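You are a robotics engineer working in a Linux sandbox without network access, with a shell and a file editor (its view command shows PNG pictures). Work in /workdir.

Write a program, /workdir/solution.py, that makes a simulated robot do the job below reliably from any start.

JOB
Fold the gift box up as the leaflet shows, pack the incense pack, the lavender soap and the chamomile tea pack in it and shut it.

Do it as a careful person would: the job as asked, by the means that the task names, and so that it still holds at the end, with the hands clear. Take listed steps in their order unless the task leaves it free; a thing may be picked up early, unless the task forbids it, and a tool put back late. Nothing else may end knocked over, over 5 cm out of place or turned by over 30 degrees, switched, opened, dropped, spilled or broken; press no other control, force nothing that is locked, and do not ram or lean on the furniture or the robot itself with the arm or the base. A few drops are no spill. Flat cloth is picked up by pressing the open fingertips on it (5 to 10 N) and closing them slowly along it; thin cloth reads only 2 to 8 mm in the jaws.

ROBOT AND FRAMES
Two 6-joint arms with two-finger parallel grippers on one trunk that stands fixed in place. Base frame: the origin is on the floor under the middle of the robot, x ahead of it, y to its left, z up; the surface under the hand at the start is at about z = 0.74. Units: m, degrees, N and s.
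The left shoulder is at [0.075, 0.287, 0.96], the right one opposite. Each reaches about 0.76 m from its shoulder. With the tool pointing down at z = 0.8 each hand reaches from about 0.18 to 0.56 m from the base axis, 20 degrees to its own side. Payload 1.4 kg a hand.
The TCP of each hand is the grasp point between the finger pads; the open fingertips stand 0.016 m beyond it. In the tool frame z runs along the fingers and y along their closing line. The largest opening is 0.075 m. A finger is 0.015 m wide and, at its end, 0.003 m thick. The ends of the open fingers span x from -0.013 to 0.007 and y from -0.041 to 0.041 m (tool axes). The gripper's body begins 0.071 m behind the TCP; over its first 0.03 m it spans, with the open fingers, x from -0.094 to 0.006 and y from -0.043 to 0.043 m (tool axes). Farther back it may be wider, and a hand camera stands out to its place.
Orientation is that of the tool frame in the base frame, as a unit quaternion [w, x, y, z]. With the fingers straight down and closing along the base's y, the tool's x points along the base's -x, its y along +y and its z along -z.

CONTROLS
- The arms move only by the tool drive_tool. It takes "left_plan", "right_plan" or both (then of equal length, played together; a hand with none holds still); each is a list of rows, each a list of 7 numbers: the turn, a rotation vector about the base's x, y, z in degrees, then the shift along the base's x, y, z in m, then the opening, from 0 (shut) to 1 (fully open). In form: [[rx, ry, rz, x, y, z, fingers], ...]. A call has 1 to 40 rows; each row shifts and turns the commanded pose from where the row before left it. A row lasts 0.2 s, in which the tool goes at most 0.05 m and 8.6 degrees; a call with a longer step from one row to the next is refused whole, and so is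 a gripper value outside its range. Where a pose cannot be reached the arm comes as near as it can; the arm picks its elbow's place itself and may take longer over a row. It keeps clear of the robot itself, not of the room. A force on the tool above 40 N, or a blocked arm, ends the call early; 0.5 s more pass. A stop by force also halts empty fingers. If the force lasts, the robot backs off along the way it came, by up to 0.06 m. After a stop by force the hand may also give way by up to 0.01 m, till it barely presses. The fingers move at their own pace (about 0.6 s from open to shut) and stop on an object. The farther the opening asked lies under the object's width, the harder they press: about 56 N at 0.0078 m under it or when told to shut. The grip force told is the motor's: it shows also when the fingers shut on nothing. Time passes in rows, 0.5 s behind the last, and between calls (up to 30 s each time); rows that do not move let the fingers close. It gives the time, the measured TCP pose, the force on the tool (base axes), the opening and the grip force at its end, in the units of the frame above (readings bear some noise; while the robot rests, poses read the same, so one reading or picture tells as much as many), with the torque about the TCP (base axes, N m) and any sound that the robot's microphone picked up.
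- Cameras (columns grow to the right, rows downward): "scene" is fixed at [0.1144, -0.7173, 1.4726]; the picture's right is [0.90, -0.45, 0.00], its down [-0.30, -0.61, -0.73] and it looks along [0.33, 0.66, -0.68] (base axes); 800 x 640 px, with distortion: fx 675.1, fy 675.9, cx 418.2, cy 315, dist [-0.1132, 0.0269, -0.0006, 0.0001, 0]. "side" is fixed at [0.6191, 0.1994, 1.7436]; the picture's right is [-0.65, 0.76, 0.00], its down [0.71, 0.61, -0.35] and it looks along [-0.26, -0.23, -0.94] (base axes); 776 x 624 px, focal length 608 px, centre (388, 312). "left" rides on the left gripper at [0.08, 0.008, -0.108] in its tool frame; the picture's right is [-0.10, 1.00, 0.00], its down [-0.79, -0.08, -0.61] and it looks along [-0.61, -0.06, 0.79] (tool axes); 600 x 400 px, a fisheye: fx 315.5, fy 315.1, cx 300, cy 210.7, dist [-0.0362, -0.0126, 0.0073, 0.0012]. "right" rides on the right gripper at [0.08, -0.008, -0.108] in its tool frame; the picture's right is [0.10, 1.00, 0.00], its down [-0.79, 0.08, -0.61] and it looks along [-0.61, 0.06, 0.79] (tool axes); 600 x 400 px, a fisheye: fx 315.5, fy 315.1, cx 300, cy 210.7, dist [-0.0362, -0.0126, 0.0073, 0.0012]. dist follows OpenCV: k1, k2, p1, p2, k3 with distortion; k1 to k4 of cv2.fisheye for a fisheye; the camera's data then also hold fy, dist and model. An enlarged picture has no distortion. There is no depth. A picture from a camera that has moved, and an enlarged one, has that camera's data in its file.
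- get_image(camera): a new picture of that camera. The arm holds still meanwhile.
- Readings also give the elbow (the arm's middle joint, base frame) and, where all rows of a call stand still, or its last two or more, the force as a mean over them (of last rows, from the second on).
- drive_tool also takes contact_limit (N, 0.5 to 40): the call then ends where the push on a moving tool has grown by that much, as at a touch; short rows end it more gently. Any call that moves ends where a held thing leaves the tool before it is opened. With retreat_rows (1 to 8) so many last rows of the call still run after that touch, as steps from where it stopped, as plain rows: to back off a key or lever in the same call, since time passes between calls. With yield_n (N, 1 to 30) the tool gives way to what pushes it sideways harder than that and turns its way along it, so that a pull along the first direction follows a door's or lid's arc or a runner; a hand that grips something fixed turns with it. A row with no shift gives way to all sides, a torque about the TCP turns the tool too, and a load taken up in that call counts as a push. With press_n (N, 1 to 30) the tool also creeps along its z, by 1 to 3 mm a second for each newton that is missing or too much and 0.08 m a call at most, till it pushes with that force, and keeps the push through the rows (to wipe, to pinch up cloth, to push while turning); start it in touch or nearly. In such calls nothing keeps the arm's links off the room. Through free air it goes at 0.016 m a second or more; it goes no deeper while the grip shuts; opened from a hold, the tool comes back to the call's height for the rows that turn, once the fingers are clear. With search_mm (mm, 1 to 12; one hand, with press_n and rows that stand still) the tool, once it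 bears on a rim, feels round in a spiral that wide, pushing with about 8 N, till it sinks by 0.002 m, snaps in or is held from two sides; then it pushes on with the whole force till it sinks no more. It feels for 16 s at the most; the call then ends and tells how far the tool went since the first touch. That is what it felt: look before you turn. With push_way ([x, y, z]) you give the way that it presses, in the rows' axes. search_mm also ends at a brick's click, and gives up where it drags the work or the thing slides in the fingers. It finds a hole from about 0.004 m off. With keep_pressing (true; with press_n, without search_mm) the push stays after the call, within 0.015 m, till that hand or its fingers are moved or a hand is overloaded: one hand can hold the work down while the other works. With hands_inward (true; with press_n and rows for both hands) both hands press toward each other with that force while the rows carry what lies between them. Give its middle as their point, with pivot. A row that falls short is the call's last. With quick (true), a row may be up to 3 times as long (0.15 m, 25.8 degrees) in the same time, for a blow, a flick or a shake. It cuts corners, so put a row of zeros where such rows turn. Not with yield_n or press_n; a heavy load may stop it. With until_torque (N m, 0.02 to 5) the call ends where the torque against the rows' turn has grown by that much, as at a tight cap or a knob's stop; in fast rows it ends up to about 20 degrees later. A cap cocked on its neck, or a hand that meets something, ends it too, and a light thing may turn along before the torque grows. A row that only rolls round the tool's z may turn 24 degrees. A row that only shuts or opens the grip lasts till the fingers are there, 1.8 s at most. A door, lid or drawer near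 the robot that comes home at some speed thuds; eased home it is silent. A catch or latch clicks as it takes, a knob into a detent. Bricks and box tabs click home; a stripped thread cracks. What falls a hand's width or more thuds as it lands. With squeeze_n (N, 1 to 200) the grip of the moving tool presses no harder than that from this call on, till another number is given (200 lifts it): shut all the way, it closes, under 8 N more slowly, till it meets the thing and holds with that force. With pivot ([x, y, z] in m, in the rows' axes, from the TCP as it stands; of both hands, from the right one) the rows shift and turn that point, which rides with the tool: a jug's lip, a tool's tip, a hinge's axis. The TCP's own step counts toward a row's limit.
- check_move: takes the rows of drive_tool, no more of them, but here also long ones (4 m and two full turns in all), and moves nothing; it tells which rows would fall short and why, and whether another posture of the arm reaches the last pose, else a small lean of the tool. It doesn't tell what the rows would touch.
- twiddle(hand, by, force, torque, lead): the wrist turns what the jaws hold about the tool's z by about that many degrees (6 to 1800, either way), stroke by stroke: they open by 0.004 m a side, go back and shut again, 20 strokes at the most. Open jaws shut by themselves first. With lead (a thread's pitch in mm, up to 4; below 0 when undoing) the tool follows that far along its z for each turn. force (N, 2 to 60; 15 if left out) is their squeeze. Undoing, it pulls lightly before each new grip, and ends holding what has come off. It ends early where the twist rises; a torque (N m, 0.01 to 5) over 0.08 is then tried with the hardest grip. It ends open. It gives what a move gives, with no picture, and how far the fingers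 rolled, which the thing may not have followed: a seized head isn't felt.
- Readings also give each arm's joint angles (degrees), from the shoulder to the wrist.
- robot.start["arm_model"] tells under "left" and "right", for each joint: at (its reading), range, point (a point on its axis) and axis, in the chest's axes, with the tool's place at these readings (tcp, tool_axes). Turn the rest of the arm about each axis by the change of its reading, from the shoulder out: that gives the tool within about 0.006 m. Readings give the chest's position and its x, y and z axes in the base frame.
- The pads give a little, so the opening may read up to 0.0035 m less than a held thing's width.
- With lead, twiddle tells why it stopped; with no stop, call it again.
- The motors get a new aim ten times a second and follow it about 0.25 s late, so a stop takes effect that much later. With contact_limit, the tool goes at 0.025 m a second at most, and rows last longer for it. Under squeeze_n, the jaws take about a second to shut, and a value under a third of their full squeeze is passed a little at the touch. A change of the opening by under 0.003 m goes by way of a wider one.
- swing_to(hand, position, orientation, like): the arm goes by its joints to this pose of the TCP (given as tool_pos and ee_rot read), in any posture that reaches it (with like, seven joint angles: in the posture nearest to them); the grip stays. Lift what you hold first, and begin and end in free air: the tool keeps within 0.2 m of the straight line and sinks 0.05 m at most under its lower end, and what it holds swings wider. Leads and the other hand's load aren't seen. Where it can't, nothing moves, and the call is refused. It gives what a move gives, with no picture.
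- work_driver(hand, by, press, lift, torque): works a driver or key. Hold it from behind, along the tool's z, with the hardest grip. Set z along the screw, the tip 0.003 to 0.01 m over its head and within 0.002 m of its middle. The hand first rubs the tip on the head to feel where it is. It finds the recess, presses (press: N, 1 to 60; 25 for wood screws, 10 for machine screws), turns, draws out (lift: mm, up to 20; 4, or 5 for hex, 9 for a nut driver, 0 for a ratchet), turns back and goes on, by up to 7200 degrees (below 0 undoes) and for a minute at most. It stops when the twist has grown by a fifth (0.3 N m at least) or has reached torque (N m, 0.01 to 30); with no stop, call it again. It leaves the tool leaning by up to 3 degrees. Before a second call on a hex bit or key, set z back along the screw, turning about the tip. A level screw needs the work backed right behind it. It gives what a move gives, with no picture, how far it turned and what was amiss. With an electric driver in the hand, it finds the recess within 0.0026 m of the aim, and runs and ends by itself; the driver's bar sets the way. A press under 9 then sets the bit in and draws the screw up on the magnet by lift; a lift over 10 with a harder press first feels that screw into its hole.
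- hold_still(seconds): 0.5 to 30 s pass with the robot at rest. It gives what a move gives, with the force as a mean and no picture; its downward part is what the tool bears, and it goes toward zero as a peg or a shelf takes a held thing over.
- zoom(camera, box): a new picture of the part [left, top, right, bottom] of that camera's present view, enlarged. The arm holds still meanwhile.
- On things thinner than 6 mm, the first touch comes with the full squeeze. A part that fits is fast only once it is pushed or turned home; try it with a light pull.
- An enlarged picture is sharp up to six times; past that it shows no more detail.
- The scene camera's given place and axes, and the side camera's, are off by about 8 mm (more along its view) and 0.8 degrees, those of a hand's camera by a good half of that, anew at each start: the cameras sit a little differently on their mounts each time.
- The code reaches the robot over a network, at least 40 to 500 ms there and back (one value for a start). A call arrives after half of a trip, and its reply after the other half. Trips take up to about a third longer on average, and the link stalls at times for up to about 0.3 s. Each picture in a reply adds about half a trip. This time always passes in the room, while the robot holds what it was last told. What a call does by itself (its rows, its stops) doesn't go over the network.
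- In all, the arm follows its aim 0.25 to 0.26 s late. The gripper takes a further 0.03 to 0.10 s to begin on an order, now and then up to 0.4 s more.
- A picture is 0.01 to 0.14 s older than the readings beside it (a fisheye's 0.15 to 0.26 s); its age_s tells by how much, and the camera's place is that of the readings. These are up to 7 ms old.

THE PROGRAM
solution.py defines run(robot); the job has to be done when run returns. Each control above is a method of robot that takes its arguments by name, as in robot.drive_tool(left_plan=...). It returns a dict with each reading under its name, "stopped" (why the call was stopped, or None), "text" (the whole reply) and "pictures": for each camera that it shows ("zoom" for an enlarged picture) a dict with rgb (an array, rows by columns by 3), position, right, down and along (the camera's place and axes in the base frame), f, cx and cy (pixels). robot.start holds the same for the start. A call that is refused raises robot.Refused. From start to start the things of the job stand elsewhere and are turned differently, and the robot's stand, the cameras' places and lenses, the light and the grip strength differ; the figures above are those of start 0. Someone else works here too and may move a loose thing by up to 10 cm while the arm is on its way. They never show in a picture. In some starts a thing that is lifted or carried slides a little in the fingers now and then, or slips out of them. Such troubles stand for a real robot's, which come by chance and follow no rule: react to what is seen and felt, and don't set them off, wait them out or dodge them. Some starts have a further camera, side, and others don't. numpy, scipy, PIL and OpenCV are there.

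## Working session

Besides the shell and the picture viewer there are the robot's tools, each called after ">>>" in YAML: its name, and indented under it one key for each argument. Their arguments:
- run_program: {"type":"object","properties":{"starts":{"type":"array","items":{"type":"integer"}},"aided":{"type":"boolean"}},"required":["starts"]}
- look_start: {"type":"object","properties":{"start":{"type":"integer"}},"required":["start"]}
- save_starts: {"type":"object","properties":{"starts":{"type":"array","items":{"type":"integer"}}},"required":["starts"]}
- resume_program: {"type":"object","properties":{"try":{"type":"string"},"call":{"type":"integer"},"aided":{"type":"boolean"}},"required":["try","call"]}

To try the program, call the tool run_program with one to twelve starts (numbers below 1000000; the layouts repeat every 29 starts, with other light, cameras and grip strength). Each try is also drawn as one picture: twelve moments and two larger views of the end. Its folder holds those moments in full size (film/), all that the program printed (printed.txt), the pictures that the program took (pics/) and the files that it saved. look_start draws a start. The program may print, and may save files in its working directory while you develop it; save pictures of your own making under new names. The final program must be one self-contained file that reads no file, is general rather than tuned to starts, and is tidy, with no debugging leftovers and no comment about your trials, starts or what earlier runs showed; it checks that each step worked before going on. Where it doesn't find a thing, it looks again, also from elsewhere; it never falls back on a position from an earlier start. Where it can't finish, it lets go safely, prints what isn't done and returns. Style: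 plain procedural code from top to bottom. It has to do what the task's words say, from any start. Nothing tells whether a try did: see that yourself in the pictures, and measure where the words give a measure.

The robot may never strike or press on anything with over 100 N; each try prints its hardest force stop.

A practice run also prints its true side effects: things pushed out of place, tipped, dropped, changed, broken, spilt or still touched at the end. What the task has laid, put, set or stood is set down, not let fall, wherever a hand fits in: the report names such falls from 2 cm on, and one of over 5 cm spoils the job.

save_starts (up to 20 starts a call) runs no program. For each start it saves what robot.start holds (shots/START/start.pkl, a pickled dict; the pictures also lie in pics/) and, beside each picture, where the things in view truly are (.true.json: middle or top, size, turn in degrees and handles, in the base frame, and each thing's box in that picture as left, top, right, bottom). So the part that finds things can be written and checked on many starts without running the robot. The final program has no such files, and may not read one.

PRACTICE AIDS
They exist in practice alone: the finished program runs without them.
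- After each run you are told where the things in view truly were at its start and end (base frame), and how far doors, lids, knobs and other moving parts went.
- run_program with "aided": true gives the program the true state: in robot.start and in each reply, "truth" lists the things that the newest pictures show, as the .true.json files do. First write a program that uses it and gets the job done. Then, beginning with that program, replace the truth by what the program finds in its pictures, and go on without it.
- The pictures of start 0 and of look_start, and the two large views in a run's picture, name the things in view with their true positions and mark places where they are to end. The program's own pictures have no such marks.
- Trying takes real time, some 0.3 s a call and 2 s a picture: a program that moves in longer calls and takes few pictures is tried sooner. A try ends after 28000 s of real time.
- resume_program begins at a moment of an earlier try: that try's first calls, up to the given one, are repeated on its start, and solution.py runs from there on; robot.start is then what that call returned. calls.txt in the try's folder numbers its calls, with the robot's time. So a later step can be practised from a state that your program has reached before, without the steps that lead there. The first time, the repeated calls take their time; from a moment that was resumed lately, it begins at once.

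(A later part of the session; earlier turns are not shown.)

```bash
cd /workdir && cat fin/1_model.py fin/5_items.py
```

```text
"""Folds the gift box up from its flat blank, packs the three things in it and shuts it.

Lengths are in mm, angles in degrees. The box frame has its origin on the table under the middle of the box's floor,
X across the box and away from the robot, Y toward the lid and Z up. The steps are written for a lid that lies to the
robot's left; where it lies to the right, all readings, pictures and orders are mirrored.
"""
import re
from collections import namedtuple
from contextlib import suppress
from itertools import product
from types import SimpleNamespace

import cv2
import numpy as np
from scipy.optimize import least_squares, minimize
from scipy.spatial.transform import Rotation

TABLE = 740.0
CARD = 2.8
X, Y, Z = np.eye(3)
SIDE = {'left': 1, 'right': -1}
ITEMS = {'incense pack': (130, 30, 20), 'lavender soap': (75, 46, 20), 'chamomile tea pack': (80, 50, 21)}

Pose = namedtuple('Pose', 'p R grip')

link = SimpleNamespace()
arms = {hand: SimpleNamespace() for hand in SIDE}
box = SimpleNamespace()
items = {}


class Mishap(Exception):
    """A step did not go as planned."""


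def check(condition, complaint):
    if not condition:
        raise Mishap(complaint)


# ---------------------------------------------------------------- geometry

def turn(vector):
    """Rotation matrix of a rotation vector in degrees."""
    return cv2.Rodrigues(np.radians(np.array(vector, float)))[0]


def turn_of(R):
    return np.degrees(Rotation.from_matrix(R).as_rotvec())


def norm(v):
    return np.linalg.norm(v, axis=-1)


def unit(v):
    return v / (norm(v)[..., None] + 1e-9)


def heading(v):
    return np.degrees(np.arctan2(v[1], v[0]))


def both_halves(half):
    """An outline that is symmetric in X, from its half at X > 0."""
    return half + [(-x, y) for x, y in half[::-1]]


def blank_panels():
    """name: (parent, a point on the crease, the axis about which it folds up, its outline in the flat blank).
    The names that end in + lie at X > 0, those in - at X < 0."""
    panels = {
        'floor': (None, (0, 0), Z, both_halves([(91.6, -81.5), (91.6, 81.5)])),
        'front': ('floor', (0, -81.5), -X, both_halves([(93, -131), (93, -81.5)])),
        'top': ('front', (0, -129.6), -X, both_halves([(89, -136.5), (89, -129.6)])),
        'inner': ('top', (0, -136.5), -X, both_halves([(86.3, -183.3), (89, -136.5)])),
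        'back': ('floor', (0, 81.5), X, both_halves([(91.4, 81.5), (91.4, 130.8)])),
        'lid': ('back', (0, 129.6), X, both_halves([(88.2, 129.6), (88.2, 284)])),
        'flap': ('lid', (0, 282.5), X, both_halves([(82.5, 282.5), (71, 324)])),
    }
    for s in (1, -1):
        side = named('side', s)
        for name, parent, point, axis, outline in (
                ('side', 'floor', (91.6, 0), -s * Y, [(91.6, -79), (139.8, -79), (139.8, 79), (91.6, 79)]),
                ('ear', side, (0, -78.3), -X, [(95, -78.3), (95, -138.7), (128.2, -138.7), (138, -118), (138, -78.3)]),
                ('rear', side, (0, 78.3), X, [(95, 78.3), (138, 78.3), (138, 114.5), (128.1, 134.4), (95, 134.4)]),
                ('tab', 'inner', (0, 0), Z, [(33, -183.3), (33, -186.3), (68, -186.3), (68, -183.3)]),
                ('wing', 'lid', (87.2, 0), -s * Y, [(87.2, 136.5), (96, 138.4), (103.6, 143.2), (116.6, 159.4),
                                                    (127.5, 180.5), (127.5, 262), (87.2, 277)])):
            panels[named(name, s)] = (parent, (s * point[0], point[1]), axis, [(s * x, y) for x, y in outline][::s])
    return panels


def named(kind, s):
    return kind + ('+' if s > 0 else '-')


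PANELS = blank_panels()


def panel_frames(angles):
    """For each panel (R, t), which carry a point of the flat blank to its place in the box frame."""
    frames = {None: (np.eye(3), CARD / 2 * Z)}
    for name, (parent, point, axis, _) in PANELS.items():
        R, t = frames[parent]
        fold, point = turn(axis * angles.get(name, 0)), np.array([*point, 0.0])
        frames[name] = (R @ fold, t + R @ (point - fold @ point))
    return frames


def stacked_frames(angles):
    frames = panel_frames(angles)
    return np.array([frames[name][0] for name in PANELS]), np.array([frames[name][1] for name in PANELS])


def points_round(outline, spacing):
    """Points along a closed outline, with its corners."""
    corners = np.array(outline, float)
    return np.vstack([np.linspace(a, b, int(norm(b - a) / spacing) + 1, endpoint=False)
                      for a, b in zip(corners, np.roll(corners, -1, 0))])


def cuboid(size, centre, yaw):
    rim = points_round(both_halves([(size[0] / 2, -size[1] / 2), (size[0] / 2, size[1] / 2)]), 45)
    return np.vstack([np.c_[rim, np.full(len(rim), z)] for z in (-size[2] / 2, size[2] / 2)]) @ turn(yaw * Z).T + centre


def shoulder(hand):
    return np.array([60.0, 300 * SIDE[hand], 960])


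def joint_margin(hand, pose):
    """How far (degrees) the arm's tightest joint stays from its limit at this pose (base frame); below 0 out of reach."""
    wrist = pose.p - pose.R @ [44, 0, 166.3] - shoulder(hand)
    swing = turn(heading(wrist) * Z)
    along = swing.T @ pose.R[:, 2]
    pitch, lean = np.degrees([np.arctan2(-along[0], -along[2]), np.arcsin(along[1])])
    reach = swing.T @ wrist - 20 * X + turn(pitch * Y) @ (74 * Z)
    upper, fore = 264, np.hypot(245, 60)
    cosine = (reach @ reach - upper ** 2 - fore ** 2) / (2 * upper * fore)
    if cosine > 1:
        return upper + fore - norm(reach) - 12
    bend = np.arccos(max(cosine, -1))
    lift = np.degrees(np.arctan2(reach[0], reach[2]) - np.arctan2(fore * np.sin(bend), upper + fore * np.cos(bend)))
    elbow = np.degrees(bend - np.arctan2(245, 60))
    roll = heading((swing @ turn(pitch * Y) @ turn(lean * X)).T @ -pose.R[:, 0])
    return min(88 - abs(lift), 85 - abs(elbow), 88 - abs(pitch - lift - elbow + 90), 88 - abs(lean), 118 - abs(roll),
               np.degrees(bend) - 12)


def hand_balls(pose):
    """The hand's bulk as balls round the camera, the motor, the fingers and their sliders: their centres and radii."""
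    fingers = [(x, s * (y + pose.grip / 2), z, 14) for s in (1, -1) for x, y, z in ((-12, -5, -5), (-84, 10, -58), (-7, 10, -62))]
    balls = np.array([(82, 0, -120, 30), (-44, 0, -100, 45), *fingers])
    return pose.p + balls[:, :3] @ pose.R.T, balls[:, 3]


def at_ease(hand, pose):
    """Whether the arm reaches this pose (base frame) and the room above it, clear of the robot's own stand."""
    centres, radii = hand_balls(pose)
    return (centres[:, 0] - radii).min() > 177 and min(joint_margin(hand, shifted(pose, up * Z)) for up in (0, 45)) > 6


# ---------------------------------------------------------------- the things to pack

# In the box frame: X, Y and the direction of the long side; and the corners of the room that each thing may take up,
# clear of the wings, the flap and the things that follow it.
PLACES = {'incense pack': (0, 48, 0), 'lavender soap': (38, -19, 90), 'chamomile tea pack': (-36, -19, 90)}
ROOM = {'incense pack': ((-81, 24), (81, 78)), 'lavender soap': ((2, -67), (81, 76)), 'chamomile tea pack': ((-81, -67), (81, 76))}
WORK_AREA = np.float32(both_halves([(70, -280), (165, -160), (165, 290), (110, 350)]))
WORK_PLACES = ((341, -91, 16), (371, -100, -1), EAR_PLACE, (388, -118, 7), (372, -20, 0))
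OPEN = {**{named(kind, s): 90 for kind in ('side', 'ear', 'rear', 'wing') for s in (1, -1)}, **ROLLED, 'back': 24, 'lid': 16, 'flap': 73}
OPEN_BOX = np.vstack(panel_rims(OPEN)) + [*PACKING_PLACE, TABLE]


def find_items(views):
    link.views = views
    for name in ITEMS:
        fits = [fit for view in views if (fit := spot_item(view, name))]
        items[name] = max(fits, key=lambda fit: fit.quality, default=None)
        dev_item('survey', name)  #D


def look_at_item(hand, name):
    items[name] = spot_item(picture(hand), name, give=1.5)
    dev_item('near', name)  #D
    check(items[name], 'it is not where it was seen')


def best_grasp(name, hands=SIDE, card=None):
    """The plainest grasp across the thing that an arm reaches past the box, or past these points of `card`: its
    awkwardness, the hand and the pose (base frame). With none, the awkwardness is infinite."""
    item, width = items[name], ITEMS[name][1]
    card = np.vstack(panel_rims(box.angles)) @ box.axes.T + box.origin if card is None else card
    grip, floor = (width + 20, CARD) if inside_box(name) else (75, 0)
    grasps = [(np.inf, None, None)]
    for hand, flip, skew, pitch, lean in product(hands, (0, 180), (0, 15, -15, 28, -28), (-15, -25, -35, -45, -5), (0, 10, -10)):
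        pose = tip_at([*item.centre[:2], TABLE + floor + 4.5 + 0.6 * abs(lean)], aim(item.yaw + flip + skew, pitch, lean), grip)
        if at_ease(hand, pose):
            centres, radii = hand_balls(pose)
            clash = max(0, (radii[:, None] + 32 - norm(centres[:, None] - card)).max())
            far = norm(pose.p - shoulder(hand)) / 1000
            grasps.append((abs(skew) / 10 + abs(lean) / 5 + abs(pitch + 15) / 40 + clash / 4 + far / 2, hand, pose))
    return min(grasps, key=lambda grasp: grasp[0])


def shoving_way(name, hand):
    """The first and last pose (base frame) of shut fingers that push the thing toward the middle of the arm's reach."""
    item = items[name]
    way = unit((shoulder(hand) + 400 * X - item.centre) * [1, 1, 0])
    half = np.array(ITEMS[name]) / 2
    depth = (half / (abs(way @ turn(item.yaw * Z)) + 1e-6)).min()
    ways = []
    for gap, yaw, pitch, lean in product((20, 10, 0), range(0, 360, 15), (-10, -25, -45), (0, 20, -20, 35, -35, 50, -50)):
        start = tip_at([*(item.centre - (depth + gap) * way)[:2], TABLE + 6], aim(yaw, pitch, lean))
        end = shifted(start, (gap + 60) * way)
        if start.R[2, 2] < -0.6 and at_ease(hand, start) and at_ease(hand, end):
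            ways.append((abs(lean) - pitch - 30 * abs(start.R[:, 1] @ way) - 3 * gap, start, end))
    check(ways, 'no hand reaches it')
    return min(ways, key=lambda way: way[0])[1:]


def shove(name):
    hand = min(SIDE, key=lambda hand: norm(items[name].centre - shoulder(hand)))
    travel(hand, to_box(shifted(shoving_way(name, hand)[0], 45 * Z)))
    look_at_item(hand, name)
    start, end = map(to_box, shoving_way(name, hand))
    travel(hand, shifted(start, 45 * Z))
    settle(hand, shifted(start, 30 * Z), 3, rounds=2)
    nudge(hand, -30 * Z, speed=8)
    nudge(hand, end.p - start.p, speed=10)
    dev_state('shoved', hand)  #D
    go(hand, shifted(end, 45 * Z), linger=2)
    look_at_item(hand, name)


def pick_up(name):
    """Gives the hand and the pose (base frame) in which it has gripped the thing."""
    for _ in range(3):
        if not best_grasp(name)[1]:
            shove(name)
    _, hand, pose = best_grasp(name)
    check(hand, 'no hand reaches it')
    travel(hand, to_box(within_reach(hand, shifted(pose, 100 * Z))))
    for _ in range(5):
        before = pose
        look_at_item(hand, name)
        pose = best_grasp(name, [hand])[2]
        check(pose, 'this hand does not reach it')
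        low = arms[hand].read.p[2] < pose.p[2] + 60
        if low and norm(pose.p - before.p) < 12 and norm(turn_of(pose.R @ before.R.T)) < 17:
            break
        if norm(turn_of(pose.R @ before.R.T)) > 90:
            travel(hand, to_box(shifted(pose, 45 * Z)))
        go(hand, to_box(shifted(pose, 45 * Z)), spin=8)
    settle(hand, to_box(shifted(pose, 32 * Z)), 2, rounds=2)
    nudge(hand, -32 * Z, speed=8)
    dev_state('grasp', hand)  #D
    check(to_base(measured(hand)).p[2] < pose.p[2] + 9, 'a finger landed on something')
    check(-5 < jaws(hand, 0, 20) - ITEMS[name][1] < 22, 'the fingers missed it')
    return hand, pose


def holds(hand, name):
    return arms[hand].command.grip == 0 and arms[hand].read.grip > ITEMS[name][1] - 12


def put_down(hand, name, pose):
    """Lowers the held thing to this pose (box frame), lets go of it and draws the fingers up."""
    settle(hand, shifted(pose, 55 * Z), 1.5, rounds=2)
    check(holds(hand, name), 'it slipped out of the fingers')
    nudge(hand, -57 * Z, speed=10)
    check(measured(hand).p[2] < pose.p[2] + 9, 'it has come down on something')
    jaws(hand, min(arms[hand].read.grip + 10, 75))
    nudge(hand, 70 * Z, speed=20)


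def in_the_way(name, centre, yaw):
    """How deep the thing would lie in the room that the blank and the hands need."""
    rim = cuboid(ITEMS[name], centre, yaw)
    here = np.array([*box.origin[:2], heading(box.axes[:, 0])])
    depths = []
    for x, y, turned in (*np.linspace(here, WORK_PLACES[0], 3), *WORK_PLACES):
        points = (rim - [x, y, 0]) @ turn(turned * Z)
        depths += [cv2.pointPolygonTest(WORK_AREA, tuple(point[:2]), True) for point in points[:len(rim) // 2]]
    return max(0, *depths)


def parking_place(name, hand, grasp):
    """A pose (base frame) that sets the thing down on free cloth, out of the way and easy to reach."""
    places = []
    for x, y in product(range(280, 620, 30), range(310, 560, 30)):
        centre = np.array([x, y * SIDE[hand], TABLE + 10])
        yaw = heading(shoulder(hand) - centre)
        twist = turn((yaw - heading(np.cross(grasp.R[:, 1], -Z))) * Z)
        pose = Pose(centre * [1, 1, 0] + twist @ ((grasp.p - items[name].centre) * [1, 1, 0]) + grasp.p[2] * Z, twist @ grasp.R, 75)
        if not at_ease(hand, pose) or not at_ease(hand, tip_at(centre, aim(yaw, -25), 75)):
            continue
        ground = cuboid(np.add(ITEMS[name], (70, 50, 0)) * [1, 1, 0], centre - 10 * Z, yaw)
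        uvs = [pixels(view, ground)[None] for view in link.views]
        cloth = sum(sample(view.colours['cloth'] + view.colours[name], uv) for view, uv in zip(link.views, uvs))
        seen = sum(sample(np.float32(view.hidden == 0), uv) for view, uv in zip(link.views, uvs))
        crowding = sum(max(0, 130 - norm(other.centre - centre)) for other in items.values() if other and other is not items[name])
        cost = norm(centre - items[name].centre) + 30 * in_the_way(name, centre, yaw) + 30 * crowding + 1500 * (cloth <= seen / 2).mean()
        places.append((cost, centre, yaw, pose))
    check(places, 'there is no place to put it')
    return min(places, key=lambda place: place[0])[1:]


def park(name):
    """Puts a thing aside if it lies where the box is to be folded, or where no hand can grip it squarely."""
    check(items[name], 'it is not to be seen')
    for _ in range(3):
        if best_grasp(name, card=OPEN_BOX)[0] < 1 and in_the_way(name, items[name].centre, items[name].yaw) < 8:
            return
        hand, grasp = pick_up(name)
        centre, yaw, pose = parking_place(name, hand, grasp)
        go(hand, *(to_box(shifted(p, 45 * Z, 0)) for p in (grasp, pose)), speed=20, spin=6)
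        put_down(hand, name, to_box(shifted(pose, 0, 0)))
        look_at_item(hand, name)
        travel(hand, rest_pose(hand))
        if norm(items[name].centre - centre) < 30 and best_grasp(name, card=OPEN_BOX)[0] < 1:
            return


def inside_box(name):
    return (abs((items[name].centre - box.origin) @ box.axes)[:2] < (90, 85)).all()


def lies_well(name):
    rim = ((cuboid(ITEMS[name], items[name].centre, items[name].yaw) - box.origin) @ box.axes)[:, :2]
    return (rim > ROOM[name][0]).all() and (rim < ROOM[name][1]).all()


def carry_in(hand, name, grasp):
    """Carries the thing low, past the open lid, and sets it down on the box's floor. If that fails, it is put back."""
    x, y, direction = PLACES[name]
    start = to_box(shifted(grasp, 0, 0))
    height = tip_of(start)[2] + (0 if inside_box(name) else CARD)

    def pose(x, y, height, yaw):
        twist = turn((yaw - heading(np.cross(start.R[:, 1], -Z))) * Z)
        return tip_at([x, y, height], twist @ start.R)
    yaw = max((direction, direction + 180), key=lambda yaw: joint_margin(hand, to_base(pose(x, y, 60, yaw))))
    way = [start, shifted(start, 40 * Z)]
    if start.p[1] > 130:
        corner = np.array([160, max(start.p[1] - 60, 150)])
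        way += [pose(*(start.p[:2] + corner) / 2, 60, 165), pose(*corner, 60, 100), pose(155, 110, 90, 95), pose(120, 25, 90, 95)]
    else:
        way += [shifted(start, 80 * Z)]
    way += [pose(x, y, 85, yaw)]
    way_back = [to_base(pose) for pose in way[::-1]]
    go(hand, *way[1:], speed=25, spin=8)
    try:
        check(holds(hand, name), 'it slipped out of the fingers')
        look(hand, slack=ANYWHERE, moved=True)
        check(at_packing_place(45), 'the box has been moved')
        go(hand, pose(x, y, height + 60, yaw))
        look(hand, slack=(6, 3), moved=True)
        put_down(hand, name, pose(x, y, height, yaw))
    except Mishap:
        if holds(hand, name):
            go(hand, *map(to_box, way_back[:-1]), speed=25, spin=8)
            put_down(hand, name, to_box(way_back[-1]))
        raise


def pack(name):
    check(items[name], 'it is not to be seen')
    inside = inside_box(name)
    if not at_packing_place(30):
        set_box_down()
    if inside:
        travel('left', tip_at([0, -10, 110], aim(120), 75))
        look('left', slack=ANYWHERE, moved=True)
        look_at_item('left', name)
        travel('left', rest_pose('left'))
        if lies_well(name):
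            return
    elif best_grasp(name)[0] >= 1.5:
        park(name)
    hand, grasp = pick_up(name)
    carry_in(hand, name, grasp)
    jaws(hand, 75)
    look(hand, slack=(6, 3))
    look_at_item(hand, name)
    travel(hand, rest_pose(hand))
    check(lies_well(name), 'it does not lie well in the box')
```

```bash
cd /workdir && cat fin/2_vision.py; cat tools/dry2.py
```

```text
# ---------------------------------------------------------------- reading pictures

# log(red / green) and log(blue / green)
COLOURS = {'grey': (0.08, -0.06), 'cloth': (-0.12, -0.23), 'card': (0.32, -0.45), 'shade': (0.6, -0.85), 'dark wood': (0.6, -0.05),
           'incense pack': (0.95, -0.5), 'lavender soap': (0.18, 0.2), 'chamomile tea pack': (0.25, -1.2)}


def project(view, P):
    """Pixels of points given in the fisheye camera's own axes."""
    r = np.hypot(P[..., 0], P[..., 1]) + 1e-9
    t = np.arctan2(r, P[..., 2])
    k = np.polyval([*view.dist[::-1], 1], np.minimum(t * t, 2)) * t / r
    return k[..., None] * P[..., :2] * view.focal + view.centre


def pixels(view, P):
    """Pixels of points in the base frame."""
    return project(view, (P - view.eye) @ view.axes)


def sample(image, uv):
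    uv = uv.astype(np.float32)
    return cv2.remap(image, uv[..., 0], uv[..., 1], cv2.INTER_LINEAR, borderMode=cv2.BORDER_REPLICATE)


def cover(shape, outlines):
    """A mask of the convex hulls of these sets of pixels."""
    mask = np.zeros(shape[:2], np.uint8)
    for uv in outlines:
        cv2.fillConvexPoly(mask, cv2.convexHull((16 * uv).astype(np.int32)), 1, shift=4)
    return mask


def own_hand(view, mount, width):
    """The pixels that the camera's own hand hides."""
    finger = ([(6.5, 0, 16), (-5.5, 0, 16), (6.5, 3, 16), (6.5, 7, -11), (-34, 0, -11), (-34, 7, -11)],
              [(6.5, 0, -11), (6.5, 7, -11), (-34, 0, -11), (-58, 0, -33), (6.5, 16, -33), (6.5, 0, -33)],
              [(6.5, 0, -33), (6.5, 16, -33), (-58, 0, -33), (-98, 0, -45), (6.5, 26, -58), (-98, 26, -58), (6.5, 0, -76)])
    parts = [np.array(part) * [1, s, 1] + s * width / 2 * Y for part in finger for s in (1, -1)]
    parts.append(np.array([(x, y, z) for x in (6, -94) for y in (-62, -30, 0, 30, 62) for z in (-60, -90)]))
    mask = cover(view.rgb.shape, [project(view, (part - mount[0]) @ mount[1]) for part in parts])
    mask[[0, -1]] = mask[:, [0, -1]] = 1
    return cv2.dilate(mask, np.ones((9, 9), np.uint8))


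def chroma(rgb):
    return np.log((rgb[..., ::2] + 4) / (rgb[..., 1:2] + 4))


def colour_cast(rgb):
    """How far the cloth in this picture lies off its usual colour, as far as a cast can explain it."""
    cloth = chroma(rgb)[(norm(chroma(rgb) - COLOURS['cloth']) < 0.17) & (rgb[..., 1] > 40)]
    return np.clip(np.median(cloth, 0) - COLOURS['cloth'], -0.1, 0.1) if len(cloth) > 10000 else np.zeros(2)


def sort_colours(view):
    """For each colour a mask of the pixels that are nearest to it. The soap's white label counts as soap."""
    rgb = cv2.GaussianBlur(view.rgb, (0, 0), 0.7)
    nearest = norm(chroma(rgb)[..., None, :] - np.array(list(COLOURS.values()))).argmin(-1).astype(np.uint8)
    nearest[rgb.max(2) < 22] = 0
    kinds = list(COLOURS)
    soap = kinds.index('lavender soap')
    nearest[(nearest == soap) & (rgb[..., 2] < 55)] = 0
    nearest[(nearest == kinds.index('shade')) & (rgb[..., 0] < 130)] = kinds.index('card')
    nearest[view.hidden > 0] = 0
    rims = cv2.morphologyEx(np.uint8(nearest == soap), cv2.MORPH_CLOSE, np.ones((3, 3), np.uint8))
    for rim in cv2.findContours(rims, cv2.RETR_EXTERNAL, cv2.CHAIN_APPROX_SIMPLE)[0]:
        cv2.fillConvexPoly(nearest, cv2.convexHull(rim), soap)
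    return {name: np.float32((nearest == k) & (view.hidden == 0)) for k, name in enumerate(kinds)}


def climb(score, start, steps):
    """The local maximum of the score, and its place."""
    simplex = np.vstack([np.zeros(len(steps)), np.eye(len(steps))])
    result = minimize(lambda x: -score(start + x * steps), simplex[0], method='Nelder-Mead',
                      options=dict(initial_simplex=simplex, xatol=0.04, fatol=np.inf))
    return -result.fun, start + result.x * steps


def calibrate_mount(view, mount, width):
    """The camera's true place and axes on the tool, from where the open fingertips show against card."""
    corners = np.array([(-20, 0, 2.6), (-5.5, 0, 16), (6.5, 0, 16), (6.5, 2.3, 16), (6.5, 6.0, -5)])
    rim = np.vstack([np.linspace(a, b, n, endpoint=False) for a, b, n in zip(corners, corners[1:], (14, 12, 4, 24))])
    place, axes = mount
    tint = view.rgb[..., 0] - view.rgb[..., 2]
    steps = np.arange(-20, 20.1, 0.25)
    shifts = np.stack(np.meshgrid(steps, steps), -1).reshape(-1, 1, 2)
    tips, seen = [], []
    for s in (1, -1):
        P = rim * [1, s, 1] + s * (width / 2 + 0.7) * Y
        uv = project(view, (P - place) @ axes)
        out = unit(np.gradient(uv, axis=0))[:, ::-1] * [s, -s]
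        contrast = (sample(tint, uv + shifts + out) - sample(tint, uv + shifts - out)).mean(1)
        link.note('contrast', contrast.max().round(1), shifts[contrast.argmax(), 0])  #D
        check(contrast.max() > 10, 'a fingertip does not show against the card')
        tips.append(P[22:34].mean(0))
        seen.append(project(view, (tips[-1] - place) @ axes) + shifts[contrast.argmax(), 0])

    def misfit(x):
        return np.r_[(project(view, (tips - place - x[:3]) @ turn(x[3:]) @ axes) - seen).ravel() / 0.3, x[:3] / 4, x[3:] / 0.3]
    x = least_squares(misfit, np.zeros(6)).x
    return place + x[:3], turn(-x[3:]) @ axes


# ---------------------------------------------------------------- the box in a picture: roughly, by its silhouette

RIMS = [points_round(outline, 50) for _, _, _, outline in PANELS.values()]


def panel_rims(angles):
    return [rim @ R[:, :2].T + t for rim, R, t in zip(RIMS, *stacked_frames(angles))]


def silhouette(view, rims, origin, axes):
    """The box's mask in the picture, at a quarter of its size."""
    uv = pixels(view, np.vstack(rims) @ axes.T + origin) / 4 - 0.375
    return cover(view.evidence.shape, np.split(uv, np.cumsum([len(rim) for rim in rims[:-1]])))


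def card_evidence(view):
    masks = view.colours
    evidence = masks['card'] - masks['cloth'] - 0.3 * (masks['grey'] + masks['incense pack'])
    return cv2.resize(evidence, None, fx=0.25, fy=0.25, interpolation=cv2.INTER_AREA)


def overlap(views, rims, origin, axes):
    return sum((view.evidence * silhouette(view, rims, origin, axes)).sum() for view in views)


def likely_places(views, angles, origin, axes, xs, ys, twists):
    """The two places at which the box covers most card, out of these shifts and twists from the given place."""
    rims = panel_rims(angles)
    places = [(origin + [x, y, 0], axes @ turn(twist * Z)) for x, y, twist in product(xs, ys, twists)]
    return sorted(places, key=lambda place: -overlap(views, rims, *place))[:2]


def fit_silhouette(views, origin, axes, angles, free, slack):
    """Moves the box, and the creases in `free` (name: expected error), till it covers most card and least cloth.
    slack: the expected error of its place and of its turn. Gives the score and the new origin, axes and angles."""
    sigma = np.array([slack[0], slack[0], slack[1], *free.values()], float)

    def state(x):
        return (origin + [x[0], x[1], 0], axes @ turn(x[2] * Z),
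                {**angles, **{name: angles.get(name, 0) + change for name, change in zip(free, x[3:])}})

    def score(x):
        o, B, a = state(x)
        return overlap(views, panel_rims(a), o, B) - 6 * (x / sigma) @ (x / sigma)
    best, x = climb(score, np.zeros(len(sigma)), sigma)
    return (best, *state(x))


# ---------------------------------------------------------------- the box in a picture: finely, by its edges

def panel_edges():
    """Points along the panels' edges: their panel, whether they lie on a crease, their place, direction and outward normal."""
    outlines = [np.float32(panel[3]) for panel in PANELS.values()]
    rows = []
    for k, outline in enumerate(outlines):
        for a, b in zip(outline, np.roll(outline, -1, 0)):
            along = unit(b - a)
            out = along[::-1] * [1, -1]
            count = max(1, int(norm(b - a) / 6))
            for point in a + (np.arange(count)[:, None] + 0.5) / count * (b - a):
                crease = any(cv2.pointPolygonTest(other, tuple(point + 0.5 * out), False) > 0 for other in outlines)
                rows.append([k, crease, *point, 0, *along, 0, *out, 0])
    rows = np.array(rows)
    return rows[:, 0].astype(int), rows[:, 1] > 0, rows[:, 2:5], rows[:, 5:8], rows[:, 8:11]


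EDGE_PANEL, EDGE_CREASE, EDGE_POINT, EDGE_ALONG, EDGE_OUT = panel_edges()


def carried(R, P):
    return np.einsum('nij,nj->ni', R, P)


def panels_on_rays(Rs, ts, eye, P):
    """Whether another panel lies in front of each edge point P, and whether one lies behind it, seen from the eye."""
    before, behind = np.zeros((2, len(P)), bool)
    for k, (R, t, panel) in enumerate(zip(Rs, ts, PANELS.values())):
        a, b = (eye - t) @ R, (P - t) @ R
        corners = np.array(panel[3])
        sides = np.roll(corners, -1, 0) - corners
        for level in (-CARD / 2, CARD / 2):
            f = (a[2] - level) / (a[2] - b[:, 2] + 1e-9)
            d = (a + f[:, None] * (b - a))[:, None, :2] - corners
            hit = (sides[:, 0] * d[..., 1] - sides[:, 1] * d[..., 0] >= 0).all(1) & (EDGE_PANEL != k) & (f > 0)
            before |= hit & (f < 1)
            behind |= hit & (f >= 1)
    return before, behind


def visible_edges(view, eye, axes, angles):
    """The edge points in view: their panel, place in the flat blank, pixel, outward direction, and if card lies behind.
    A crease counts only where it is part of the box's silhouette."""
    Rs, ts = stacked_frames(angles)
    R, t = Rs[EDGE_PANEL], ts[EDGE_PANEL]
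    sight = carried(R.transpose(0, 2, 1), eye - t) - EDGE_POINT
    flat = EDGE_POINT + np.where(EDGE_CREASE, -1, np.sign(sight[:, 2]))[:, None] * Z * CARD / 2
    P = carried(R, flat) + t
    away = unit(np.cross(EDGE_ALONG, sight))
    away = carried(R, away * np.sign((away * EDGE_OUT).sum(1))[:, None])
    uv = project(view, (P - eye) @ axes)
    out = unit(project(view, (P + carried(R, EDGE_ALONG) - eye) @ axes) - uv)[:, ::-1] * [1, -1]
    out *= np.sign(((project(view, (P + away - eye) @ axes) - uv) * out).sum(1))[:, None]
    hidden = panels_on_rays(Rs, ts, eye, P - 0.7 * away)[0]
    crowded = np.logical_or(*panels_on_rays(Rs, ts, eye, P + 1.2 * away))
    keep = ~np.where(EDGE_CREASE, crowded, hidden) & ((P - eye) @ axes[:, 2] > 20) & (uv > 4).all(1) & (uv < np.array(view.rgb.shape[1::-1]) - 5).all(1)
    return EDGE_PANEL[keep], flat[keep], uv[keep], out[keep], crowded[keep]


def find_edges(view, uv, out, reach):
    """How far along `out` the picture shows card ending, and how plainly."""
    steps = np.arange(-reach - 3, reach + 3.1, 0.5)
    line = uv[:, None] + steps[:, None] * out[:, None]
    red, green, _ = np.moveaxis(sample(view.rgb, line), 2, 0)
    brown = (red - green) / (red + green + 25) / 0.13
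    dark = 0.6 - red[:, 9:-3] / (red[:, :-12] + 1)
    plain = np.clip(np.minimum(brown[:, :-12] - 0.2, np.maximum(-brown[:, 12:] - 0.1, dark)) * 4, 0, 1)
    slope = ((red - green)[:, 5:-7] - (red - green)[:, 7:-5]) / (red[:, :-12] + 20)
    score = slope * plain * (sample(view.hidden, line)[:, 6:-6] == 0) * np.exp(-0.5 * (steps[6:-6] / reach) ** 2)
    k = np.clip(score.argmax(1), 1, score.shape[1] - 2)
    a, b, c = (slope[np.arange(len(k)), k + j] for j in (-1, 0, 1))
    fine = np.clip((a - c) / (2 * (a - 2 * b + c) - 1e-9), -1, 1)
    return steps[6:-6][k] + fine / 2, np.clip(score.max(1) / 0.04, 0, 1)


def fit_edges(view, origin, axes, angles, free, slack, start):
    """Fits the camera's pose in the box frame, and the creases in `free`, to the card's edges in the picture, beginning
    at `start` (origin, axes, angles). Gives the number of edge points that agree, the camera's place and axes, the angles."""
    eye, pivot = axes.T @ (view.eye - origin), axes.T @ (view.tool - origin)
    sigma = np.array([slack[0], slack[0], 3, 2, 2, slack[1], *free.values()], float)
    x = np.r_[start[1].T @ (view.tool - start[0]) - pivot, turn_of(start[1].T @ axes),
              [start[2].get(name, 0) - angles.get(name, 0) for name in free]]

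    def state(x):
        R = turn(x[3:6])
        return (R @ (eye - pivot) + pivot + x[:3], R @ axes.T @ view.axes,
                {**angles, **{name: angles.get(name, 0) + change for name, change in zip(free, x[6:])}})

    def misfit(x):
        e, A, a = state(x)
        Rs, ts = stacked_frames(a)
        return (project(view, (carried(Rs[panel], flat) + ts[panel] - e) @ A) * out).sum(1) - goal
    for reach in (16, 10, 5, 3):
        panel, flat, uv, out, crowded = visible_edges(view, *state(x))
        if len(panel) < 10:
            return (0, *state(x))
        offset, weight = find_edges(view, uv, out, reach)
        weight *= ~crowded | (reach < 6)
        goal = (uv * out).sum(1) + offset
        J = np.array([misfit(x + d) - misfit(x - d) for d in np.eye(len(x)) * 0.05]).T / 0.1
        for scale in np.geomspace(reach, max(reach / 8, 0.5), 6):
            r = misfit(x)
            w = weight / (1 + (r / scale) ** 2) ** 2 / (2 + scale ** 2)
            x = x - np.linalg.solve(J.T @ (J * w[:, None]) + np.diag(sigma ** -2), J.T @ (w * r) + x / sigma ** 2)
    return (int(((weight > 0.5) & (abs(misfit(x)) < 1.2)).sum()), *state(x))


def fit_box(view, places, guesses, free, slack):
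    """The best fit from these places and guesses of the angles: the agreeing edge points, the camera's place and axes
    in the box frame, the angles, and the share of the box's silhouette that the picture shows to be cloth."""
    starts = [(places[0], guesses[0], (*places[0], guesses[0]))]
    starts += [(place, guess, fit_silhouette([view], *place, guess, free, slack)[1:]) for place, guess in product(places, guesses)]
    fits = []
    for place, guess, start in starts:
        count, eye, A, angles = fit_edges(view, *place, guess, free, slack, start)
        B = view.axes @ A.T
        inside = view.evidence[silhouette(view, panel_rims(angles), view.eye - B @ eye, B) > 0]
        bare = (inside < -0.9).sum() / max((abs(inside) > 0.9).sum(), 1)
        fits.append((count + inside.sum() / 15, SimpleNamespace(count=count, eye=eye, axes=A, angles=angles, bare=bare)))
    return max(fits, key=lambda fit: fit[0])[1]


# ---------------------------------------------------------------- the things to pack in a picture

def fit_item(view, name, centre, yaw, give):
    """Fits the thing's silhouette to its colour; its height may change by about `give`."""
    masks, size = view.colours, np.array(ITEMS[name])
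    evidence = masks[name] - masks['cloth'] - 0.6 * masks['card']

    def outline(x, size):
        return cover(evidence.shape, [pixels(view, cuboid(size, x[:3], x[3]))])

    def score(x):
        return float(np.vdot(evidence, outline(x, size))) / area - 0.004 * ((x[2] - centre[2]) / give) ** 2
    area = max(outline(np.r_[centre, yaw], size).sum(), 1)
    x = climb(score, np.r_[centre, yaw], np.array([12, 12, give, 25]))[1]
    inside = outline(x, size) > 0
    ring = (outline(x, size + [40, 40, 10]) > 0) & ~inside
    free = (masks['cloth'] + masks['card'] - 4 * masks[name])[ring].sum() / max(ring.sum(), 1)
    quality = max(evidence[inside].sum(), 0) / max(inside.sum(), 300) * max(free, 0) ** 2
    return SimpleNamespace(centre=x[:3], yaw=x[3], quality=quality)


def spot_item(view, name, give=0.1):
    """The likeliest place of the thing in this picture, or None."""
    blobs = cv2.morphologyEx(view.colours[name].astype(np.uint8), cv2.MORPH_CLOSE, np.ones((7, 7), np.uint8))
    _, _, stats, middles = cv2.connectedComponentsWithStats(blobs)
    grid = np.mgrid[130:800:5, -750:750:5, TABLE + 10:TABLE + 11].reshape(3, -1).T
    uv = pixels(view, grid)
    fits = []
    for k in np.argsort(-stats[1:, 4])[:6] + 1:
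        miss = norm(uv - middles[k])
        if stats[k, 4] > 40 and miss.min() < 10:
            fits += [fit_item(view, name, grid[miss.argmin()], yaw, give) for yaw in (0, 60, 120)]
    return max((fit for fit in fits if fit.quality > 0.08), key=lambda fit: fit.quality, default=None)
# dry run of fin/ : python3 tools/dry2.py START [skip]   (skip = leave out the folding steps)
import sys,pickle,json,glob,inspect
sys.path.insert(0,'/workdir/tools')
import col
from col import np,Rot,aik,placed,dist,PLATE,SG
s=int(sys.argv[1]); d=pickle.load(open(f'/workdir/shots/{s}/start.pkl','rb')); SKIP='skip' in sys.argv; ATT='retry' in sys.argv
T={}
for f in glob.glob(f'/workdir/shots/{s}/pics/*.true.json')+glob.glob(f'/workdir/shots/{s+29}/pics/*.true.json'):
    for t in json.load(open(f))['things']: T.setdefault(t['name'],t)
ns={}; exec(''.join(l for f in sorted(glob.glob('/workdir/fin/[1-6]*.py')) for l in open(f) if not l.rstrip().endswith('#D')),ns)
link,box,arms,items,NS=ns['link'],ns['box'],ns['arms'],ns['items'],ns['SimpleNamespace']
def where(): return '/'.join(f'{f.function}:{f.lineno-OFF.get(f.function,0)}' if i<0 else f.function for i,f in enumerate(inspect.stack()[::-1]) if f.filename=='<string>' and f.function not in('run','carry_out','drive','call','move','go','<module>'))
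OFF={}; import os; OFS=eval(os.environ.get('OFS','None')); WORST={}
def stack(): return {f.function:f.frame.f_locals for f in inspect.stack(0)}
TRUE={n:[np.array(T[n]['centre'])*1000,T[n]['yaw']] for n in ns['ITEMS'] if n in T}
import os
for n,v in eval(os.environ.get('MOVE','{}')).items(): TRUE[[k for k in TRUE if k.startswith(n)][0]]=[np.array([*v[:2],750.]),v[2]]
def boxparts():
    out=[]
    for n,(R,t) in ns['panel_frames'](box.angles).items():
        if n and n!='floor':
            P=np.array([(*p,z) for p in ns['PANELS'][n][3] for z in(-1.4,1.4)])
            out.append((col.Part(((P@R.T+t)@box.axes.T+box.origin)*[1,link.mirror,1]/1000,n),np.zeros(3),np.eye(3)))
    return out
class Fake:
    class Refused(Exception): pass
    start=d; n=0; rows=0
    def __init__(s):
        s.P={h:[np.array(d[h+'_tool_pos']),Rot.from_quat(np.array(d[h+'_ee_rot'])[[1,2,3,0]]).as_matrix(),1.] for h in SG}; s.w={h:75 for h in SG}
    def reply(s):
        r=dict(d); r['text']='time_s'; r['stopped']=None
        for h,(p,R,g) in s.P.items():
            r[h+'_tool_pos']=list(p); r[h+'_ee_rot']=list(Rot.from_matrix(R).as_quat()[[3,0,1,2]]); r[h+'_grip_width']=s.w[h]/1000
        return r
    def drive_tool(s,**kw):
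        s.n+=1; n=len(kw.get('left_plan',kw.get('right_plan'))); wa=(1,);wp=(1,);wj=(999,);wt=(1,); wb=(1,); s.rows+=n+3; S=stack()
        for i in range(n):
            A={}
            for h in SG:
                P=s.P[h]
                if h+'_plan' in kw:
                    r=kw[h+'_plan'][i]; assert np.linalg.norm(r[:3])<=8.6 and np.linalg.norm(r[3:6])<=.05 and 0<=r[6]<=1,r
                    P[0]=P[0]+r[3:6]; P[1]=Rot.from_rotvec(np.radians(r[:3])).as_matrix()@P[1]
                    if r[6]>0: s.w[h]=r[6]*75
                    elif P[2]>0: s.w[h]=0 if 'jaws' not in S else 32 if 'pinch_ear' in S else ns['ITEMS'][S['pick_up']['name']][1] if 'pick_up' in S else 8.7 if S.keys()&{'roll_front_wall','stroke_inner_wall','seat_tabs','grip_wall','shut_lid'} else 2
                    P[2]=r[6]
                p=P[0].copy(); low=min((p+P[1]@[x,y*s.w[h]/75,.016])[2] for x in(.0065,-.0055) for y in(.0375,-.0375)); p[2]+=max(0,.74-low)
                q,m=aik(h,p,P[1]); wj=min(wj,(round(m),h,i,q.round().astype(int).tolist())); A[h]=placed(h,q,s.w[h]/1000,2)
                wp=min(wp,dist(A[h],PLATE)+(h,i))
                wt=min(wt,min(((a.V@R.T+p)[:,2].min()-.74,a.name,h,i) for a,p,R in A[h] if a.name[0]!='f' or a.name[-1] in'23'))
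            wa=min(wa,dist(A['left'],A['right'])+(i,))
            if S.keys()&{'pack','travel','let_go','survey'} and hasattr(box,'angles') and len(box.angles)>3:
                if i==0: BP=boxparts()
                for h in SG:
                    if h+'_plan' in kw:
                        L=list(A[h])
                        if 'pack' in S and s.P[h][2]==0 and 'start' in S['pack']:
                            g=S['pack']['grasp']; it=items[S['pack']['name']]; M=ns['reflection']()
                            Q=(ns['cuboid'](ns['ITEMS'][S['pack']['name']],it.centre,it.yaw)-g.p)@g.R*[1,link.mirror,1]/1000
                            L.append((col.Part(Q,'item'),s.P[h][0],s.P[h][1]))
                        wb=min(wb,dist(L,BP)+(h,i))
        msg=''
        if wj[0]<3: msg+=f' joints {wj}'
        if wa[0]<.015: msg+=f' arms {wa[0]*1000:.0f} {wa[1:]}'
        if wp[0]<.015: msg+=f' plate {wp[0]*1000:.0f} {wp[1:]}'
        if wt[0]<.005: msg+=f' table {wt[0]*1000:.0f} {wt[1:]}'
        if wb[0]<(.004 if 'put_down' in S else .015): msg+=f' box {wb[0]*1000:.0f} {wb[1:]}'
        if OFS:
            k=S['carry_out']['title'] if 'carry_out' in S else ''; w=WORST.setdefault(k,[(999,),(999,),(999,)]); wh=where().replace('/ask','')
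            w[:]=min(w[0],(wj[0],wj[1][0],wh[-22:])),min(w[1],(round(wp[0]*1000),wh[-22:])),min(w[2],(round(wa[0]*1000),))
        elif msg: print(' ',s.n,f'/{n}',where(),msg)
        return s.reply()
    def __getattr__(s,k):
        def f(**kw):
            s.n+=1; return s.reply()
        return f
def check(c,msg):
    if not c and (stack().keys()&{'shoving_way','parking_place'} or 'well' in msg or 'reach' in msg or 'slide' in msg): print('  CHECK',where(),msg); raise ns['Mishap'](msg)
def mir(n):
    c,y=TRUE[n]; return NS(centre=c*[1,link.mirror,1],yaw=y*link.mirror,quality=1)
def find_box(views,yaws,*a):
    if 'find_blank' in stack():
        b=T['gift box']; ns['place_box'](b['centre'][0]*1000,b['centre'][1]*1000*link.mirror,b['yaw'] if link.mirror>0 else 180-b['yaw'])
def look(hand,free=None,*a,**k):
    S=stack()
    for n in free or {}: box.angles.setdefault(n,0)
    if 'look_at_front' in S: box.angles.setdefault('front',0)
_pd=ns['put_down']
def put_down(hand,name,pose):
    _pd(hand,name,pose); p=ns['to_base'](pose); c=ns['tip_of'](p); c[2]=750
    TRUE[name]=[c*[1,link.mirror,1],ns['heading'](np.cross(p.R[:,1],[0,0,-1]))*link.mirror]; OFS or print('  put',name[:7],hand,c.round(),round(TRUE[name][1]))
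_sh=ns['shove']
def shove(name):
    _sh(name); h=min(SG,key=lambda h:np.linalg.norm(items[name].centre-ns['shoulder'](h))); a,b=ns['shoving_way'](name,h); w=ns['unit'](b.p-a.p)*60; print('  shove',name[:7],a.p.round(),a.R[:,2].round(2),w.round()); TRUE[name][0]=TRUE[name][0]+w*[1,link.mirror,1]; items[name]=mir(name)
ns['shove']=shove
ns.update(check=check,find_box=find_box,look=look,picture=lambda h:NS(colours={k:np.ones((2,2),np.float32) for k in ns['COLOURS']},hidden=np.zeros((2,2))),pixels=lambda v,P:np.zeros((len(P),2)),
  spot_item=lambda v,n,give=0:mir(n),calibrate_mount=lambda v,m,w:m,put_down=put_down)
_co=ns['carry_out']
def carry_out(title,step,*a):
    if SKIP and step.__name__ not in('find_blank','park','pack','fold_side','set_box_down') or SKIP and a==(-1,): return True
    if SKIP and step.__name__=='fold_side': ns['drag_box'](341,-91,15,0,'left'); ns['let_go'](); box.angles={**{k+s:88 for k in('side','ear','rear','wing') for s in'+-'},**ns['ROLLED'],'back':23,'lid':16,'flap':73}; ns['place_box'](372,-30,0); return True
    if SKIP and step.__name__=='set_box_down': return True
    link.attempt=0
    if os.environ.get('UNTIL','#') in title: sys.exit()
    try:
        if ATT and step.__name__!='find_blank': link.attempt=1; ns['start_afresh'](step)
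        step(*a)
    except ns['Mishap'] as e: print('  FAILED',title,e)
    return True
ns['carry_out']=carry_out
if OFS:
    _pb=ns['place_box']; ns['place_box']=lambda x,y,yaw:_pb(x+OFS[0],y+OFS[1],yaw+OFS[2]); ns['drag_box']=lambda x,y,yaw,near,judge=0:ns['place_box'](x,y,yaw)
    ns['park']=lambda n:0; ns['at_packing_place']=lambda n:True
    import atexit; atexit.register(lambda:[print(f'{k[:22]:23}',*v) for k,v in WORST.items() if k[:4]!='find' and (v[0][0]<6 or v[1][0]<18 or v[2][0]<15 or os.environ.get('ONLY','#') in k) and os.environ.get('ONLY','') in k])
f=Fake(); print('start',s); ns['run'](f); print('  calls',f.n,'rows',f.rows)
```

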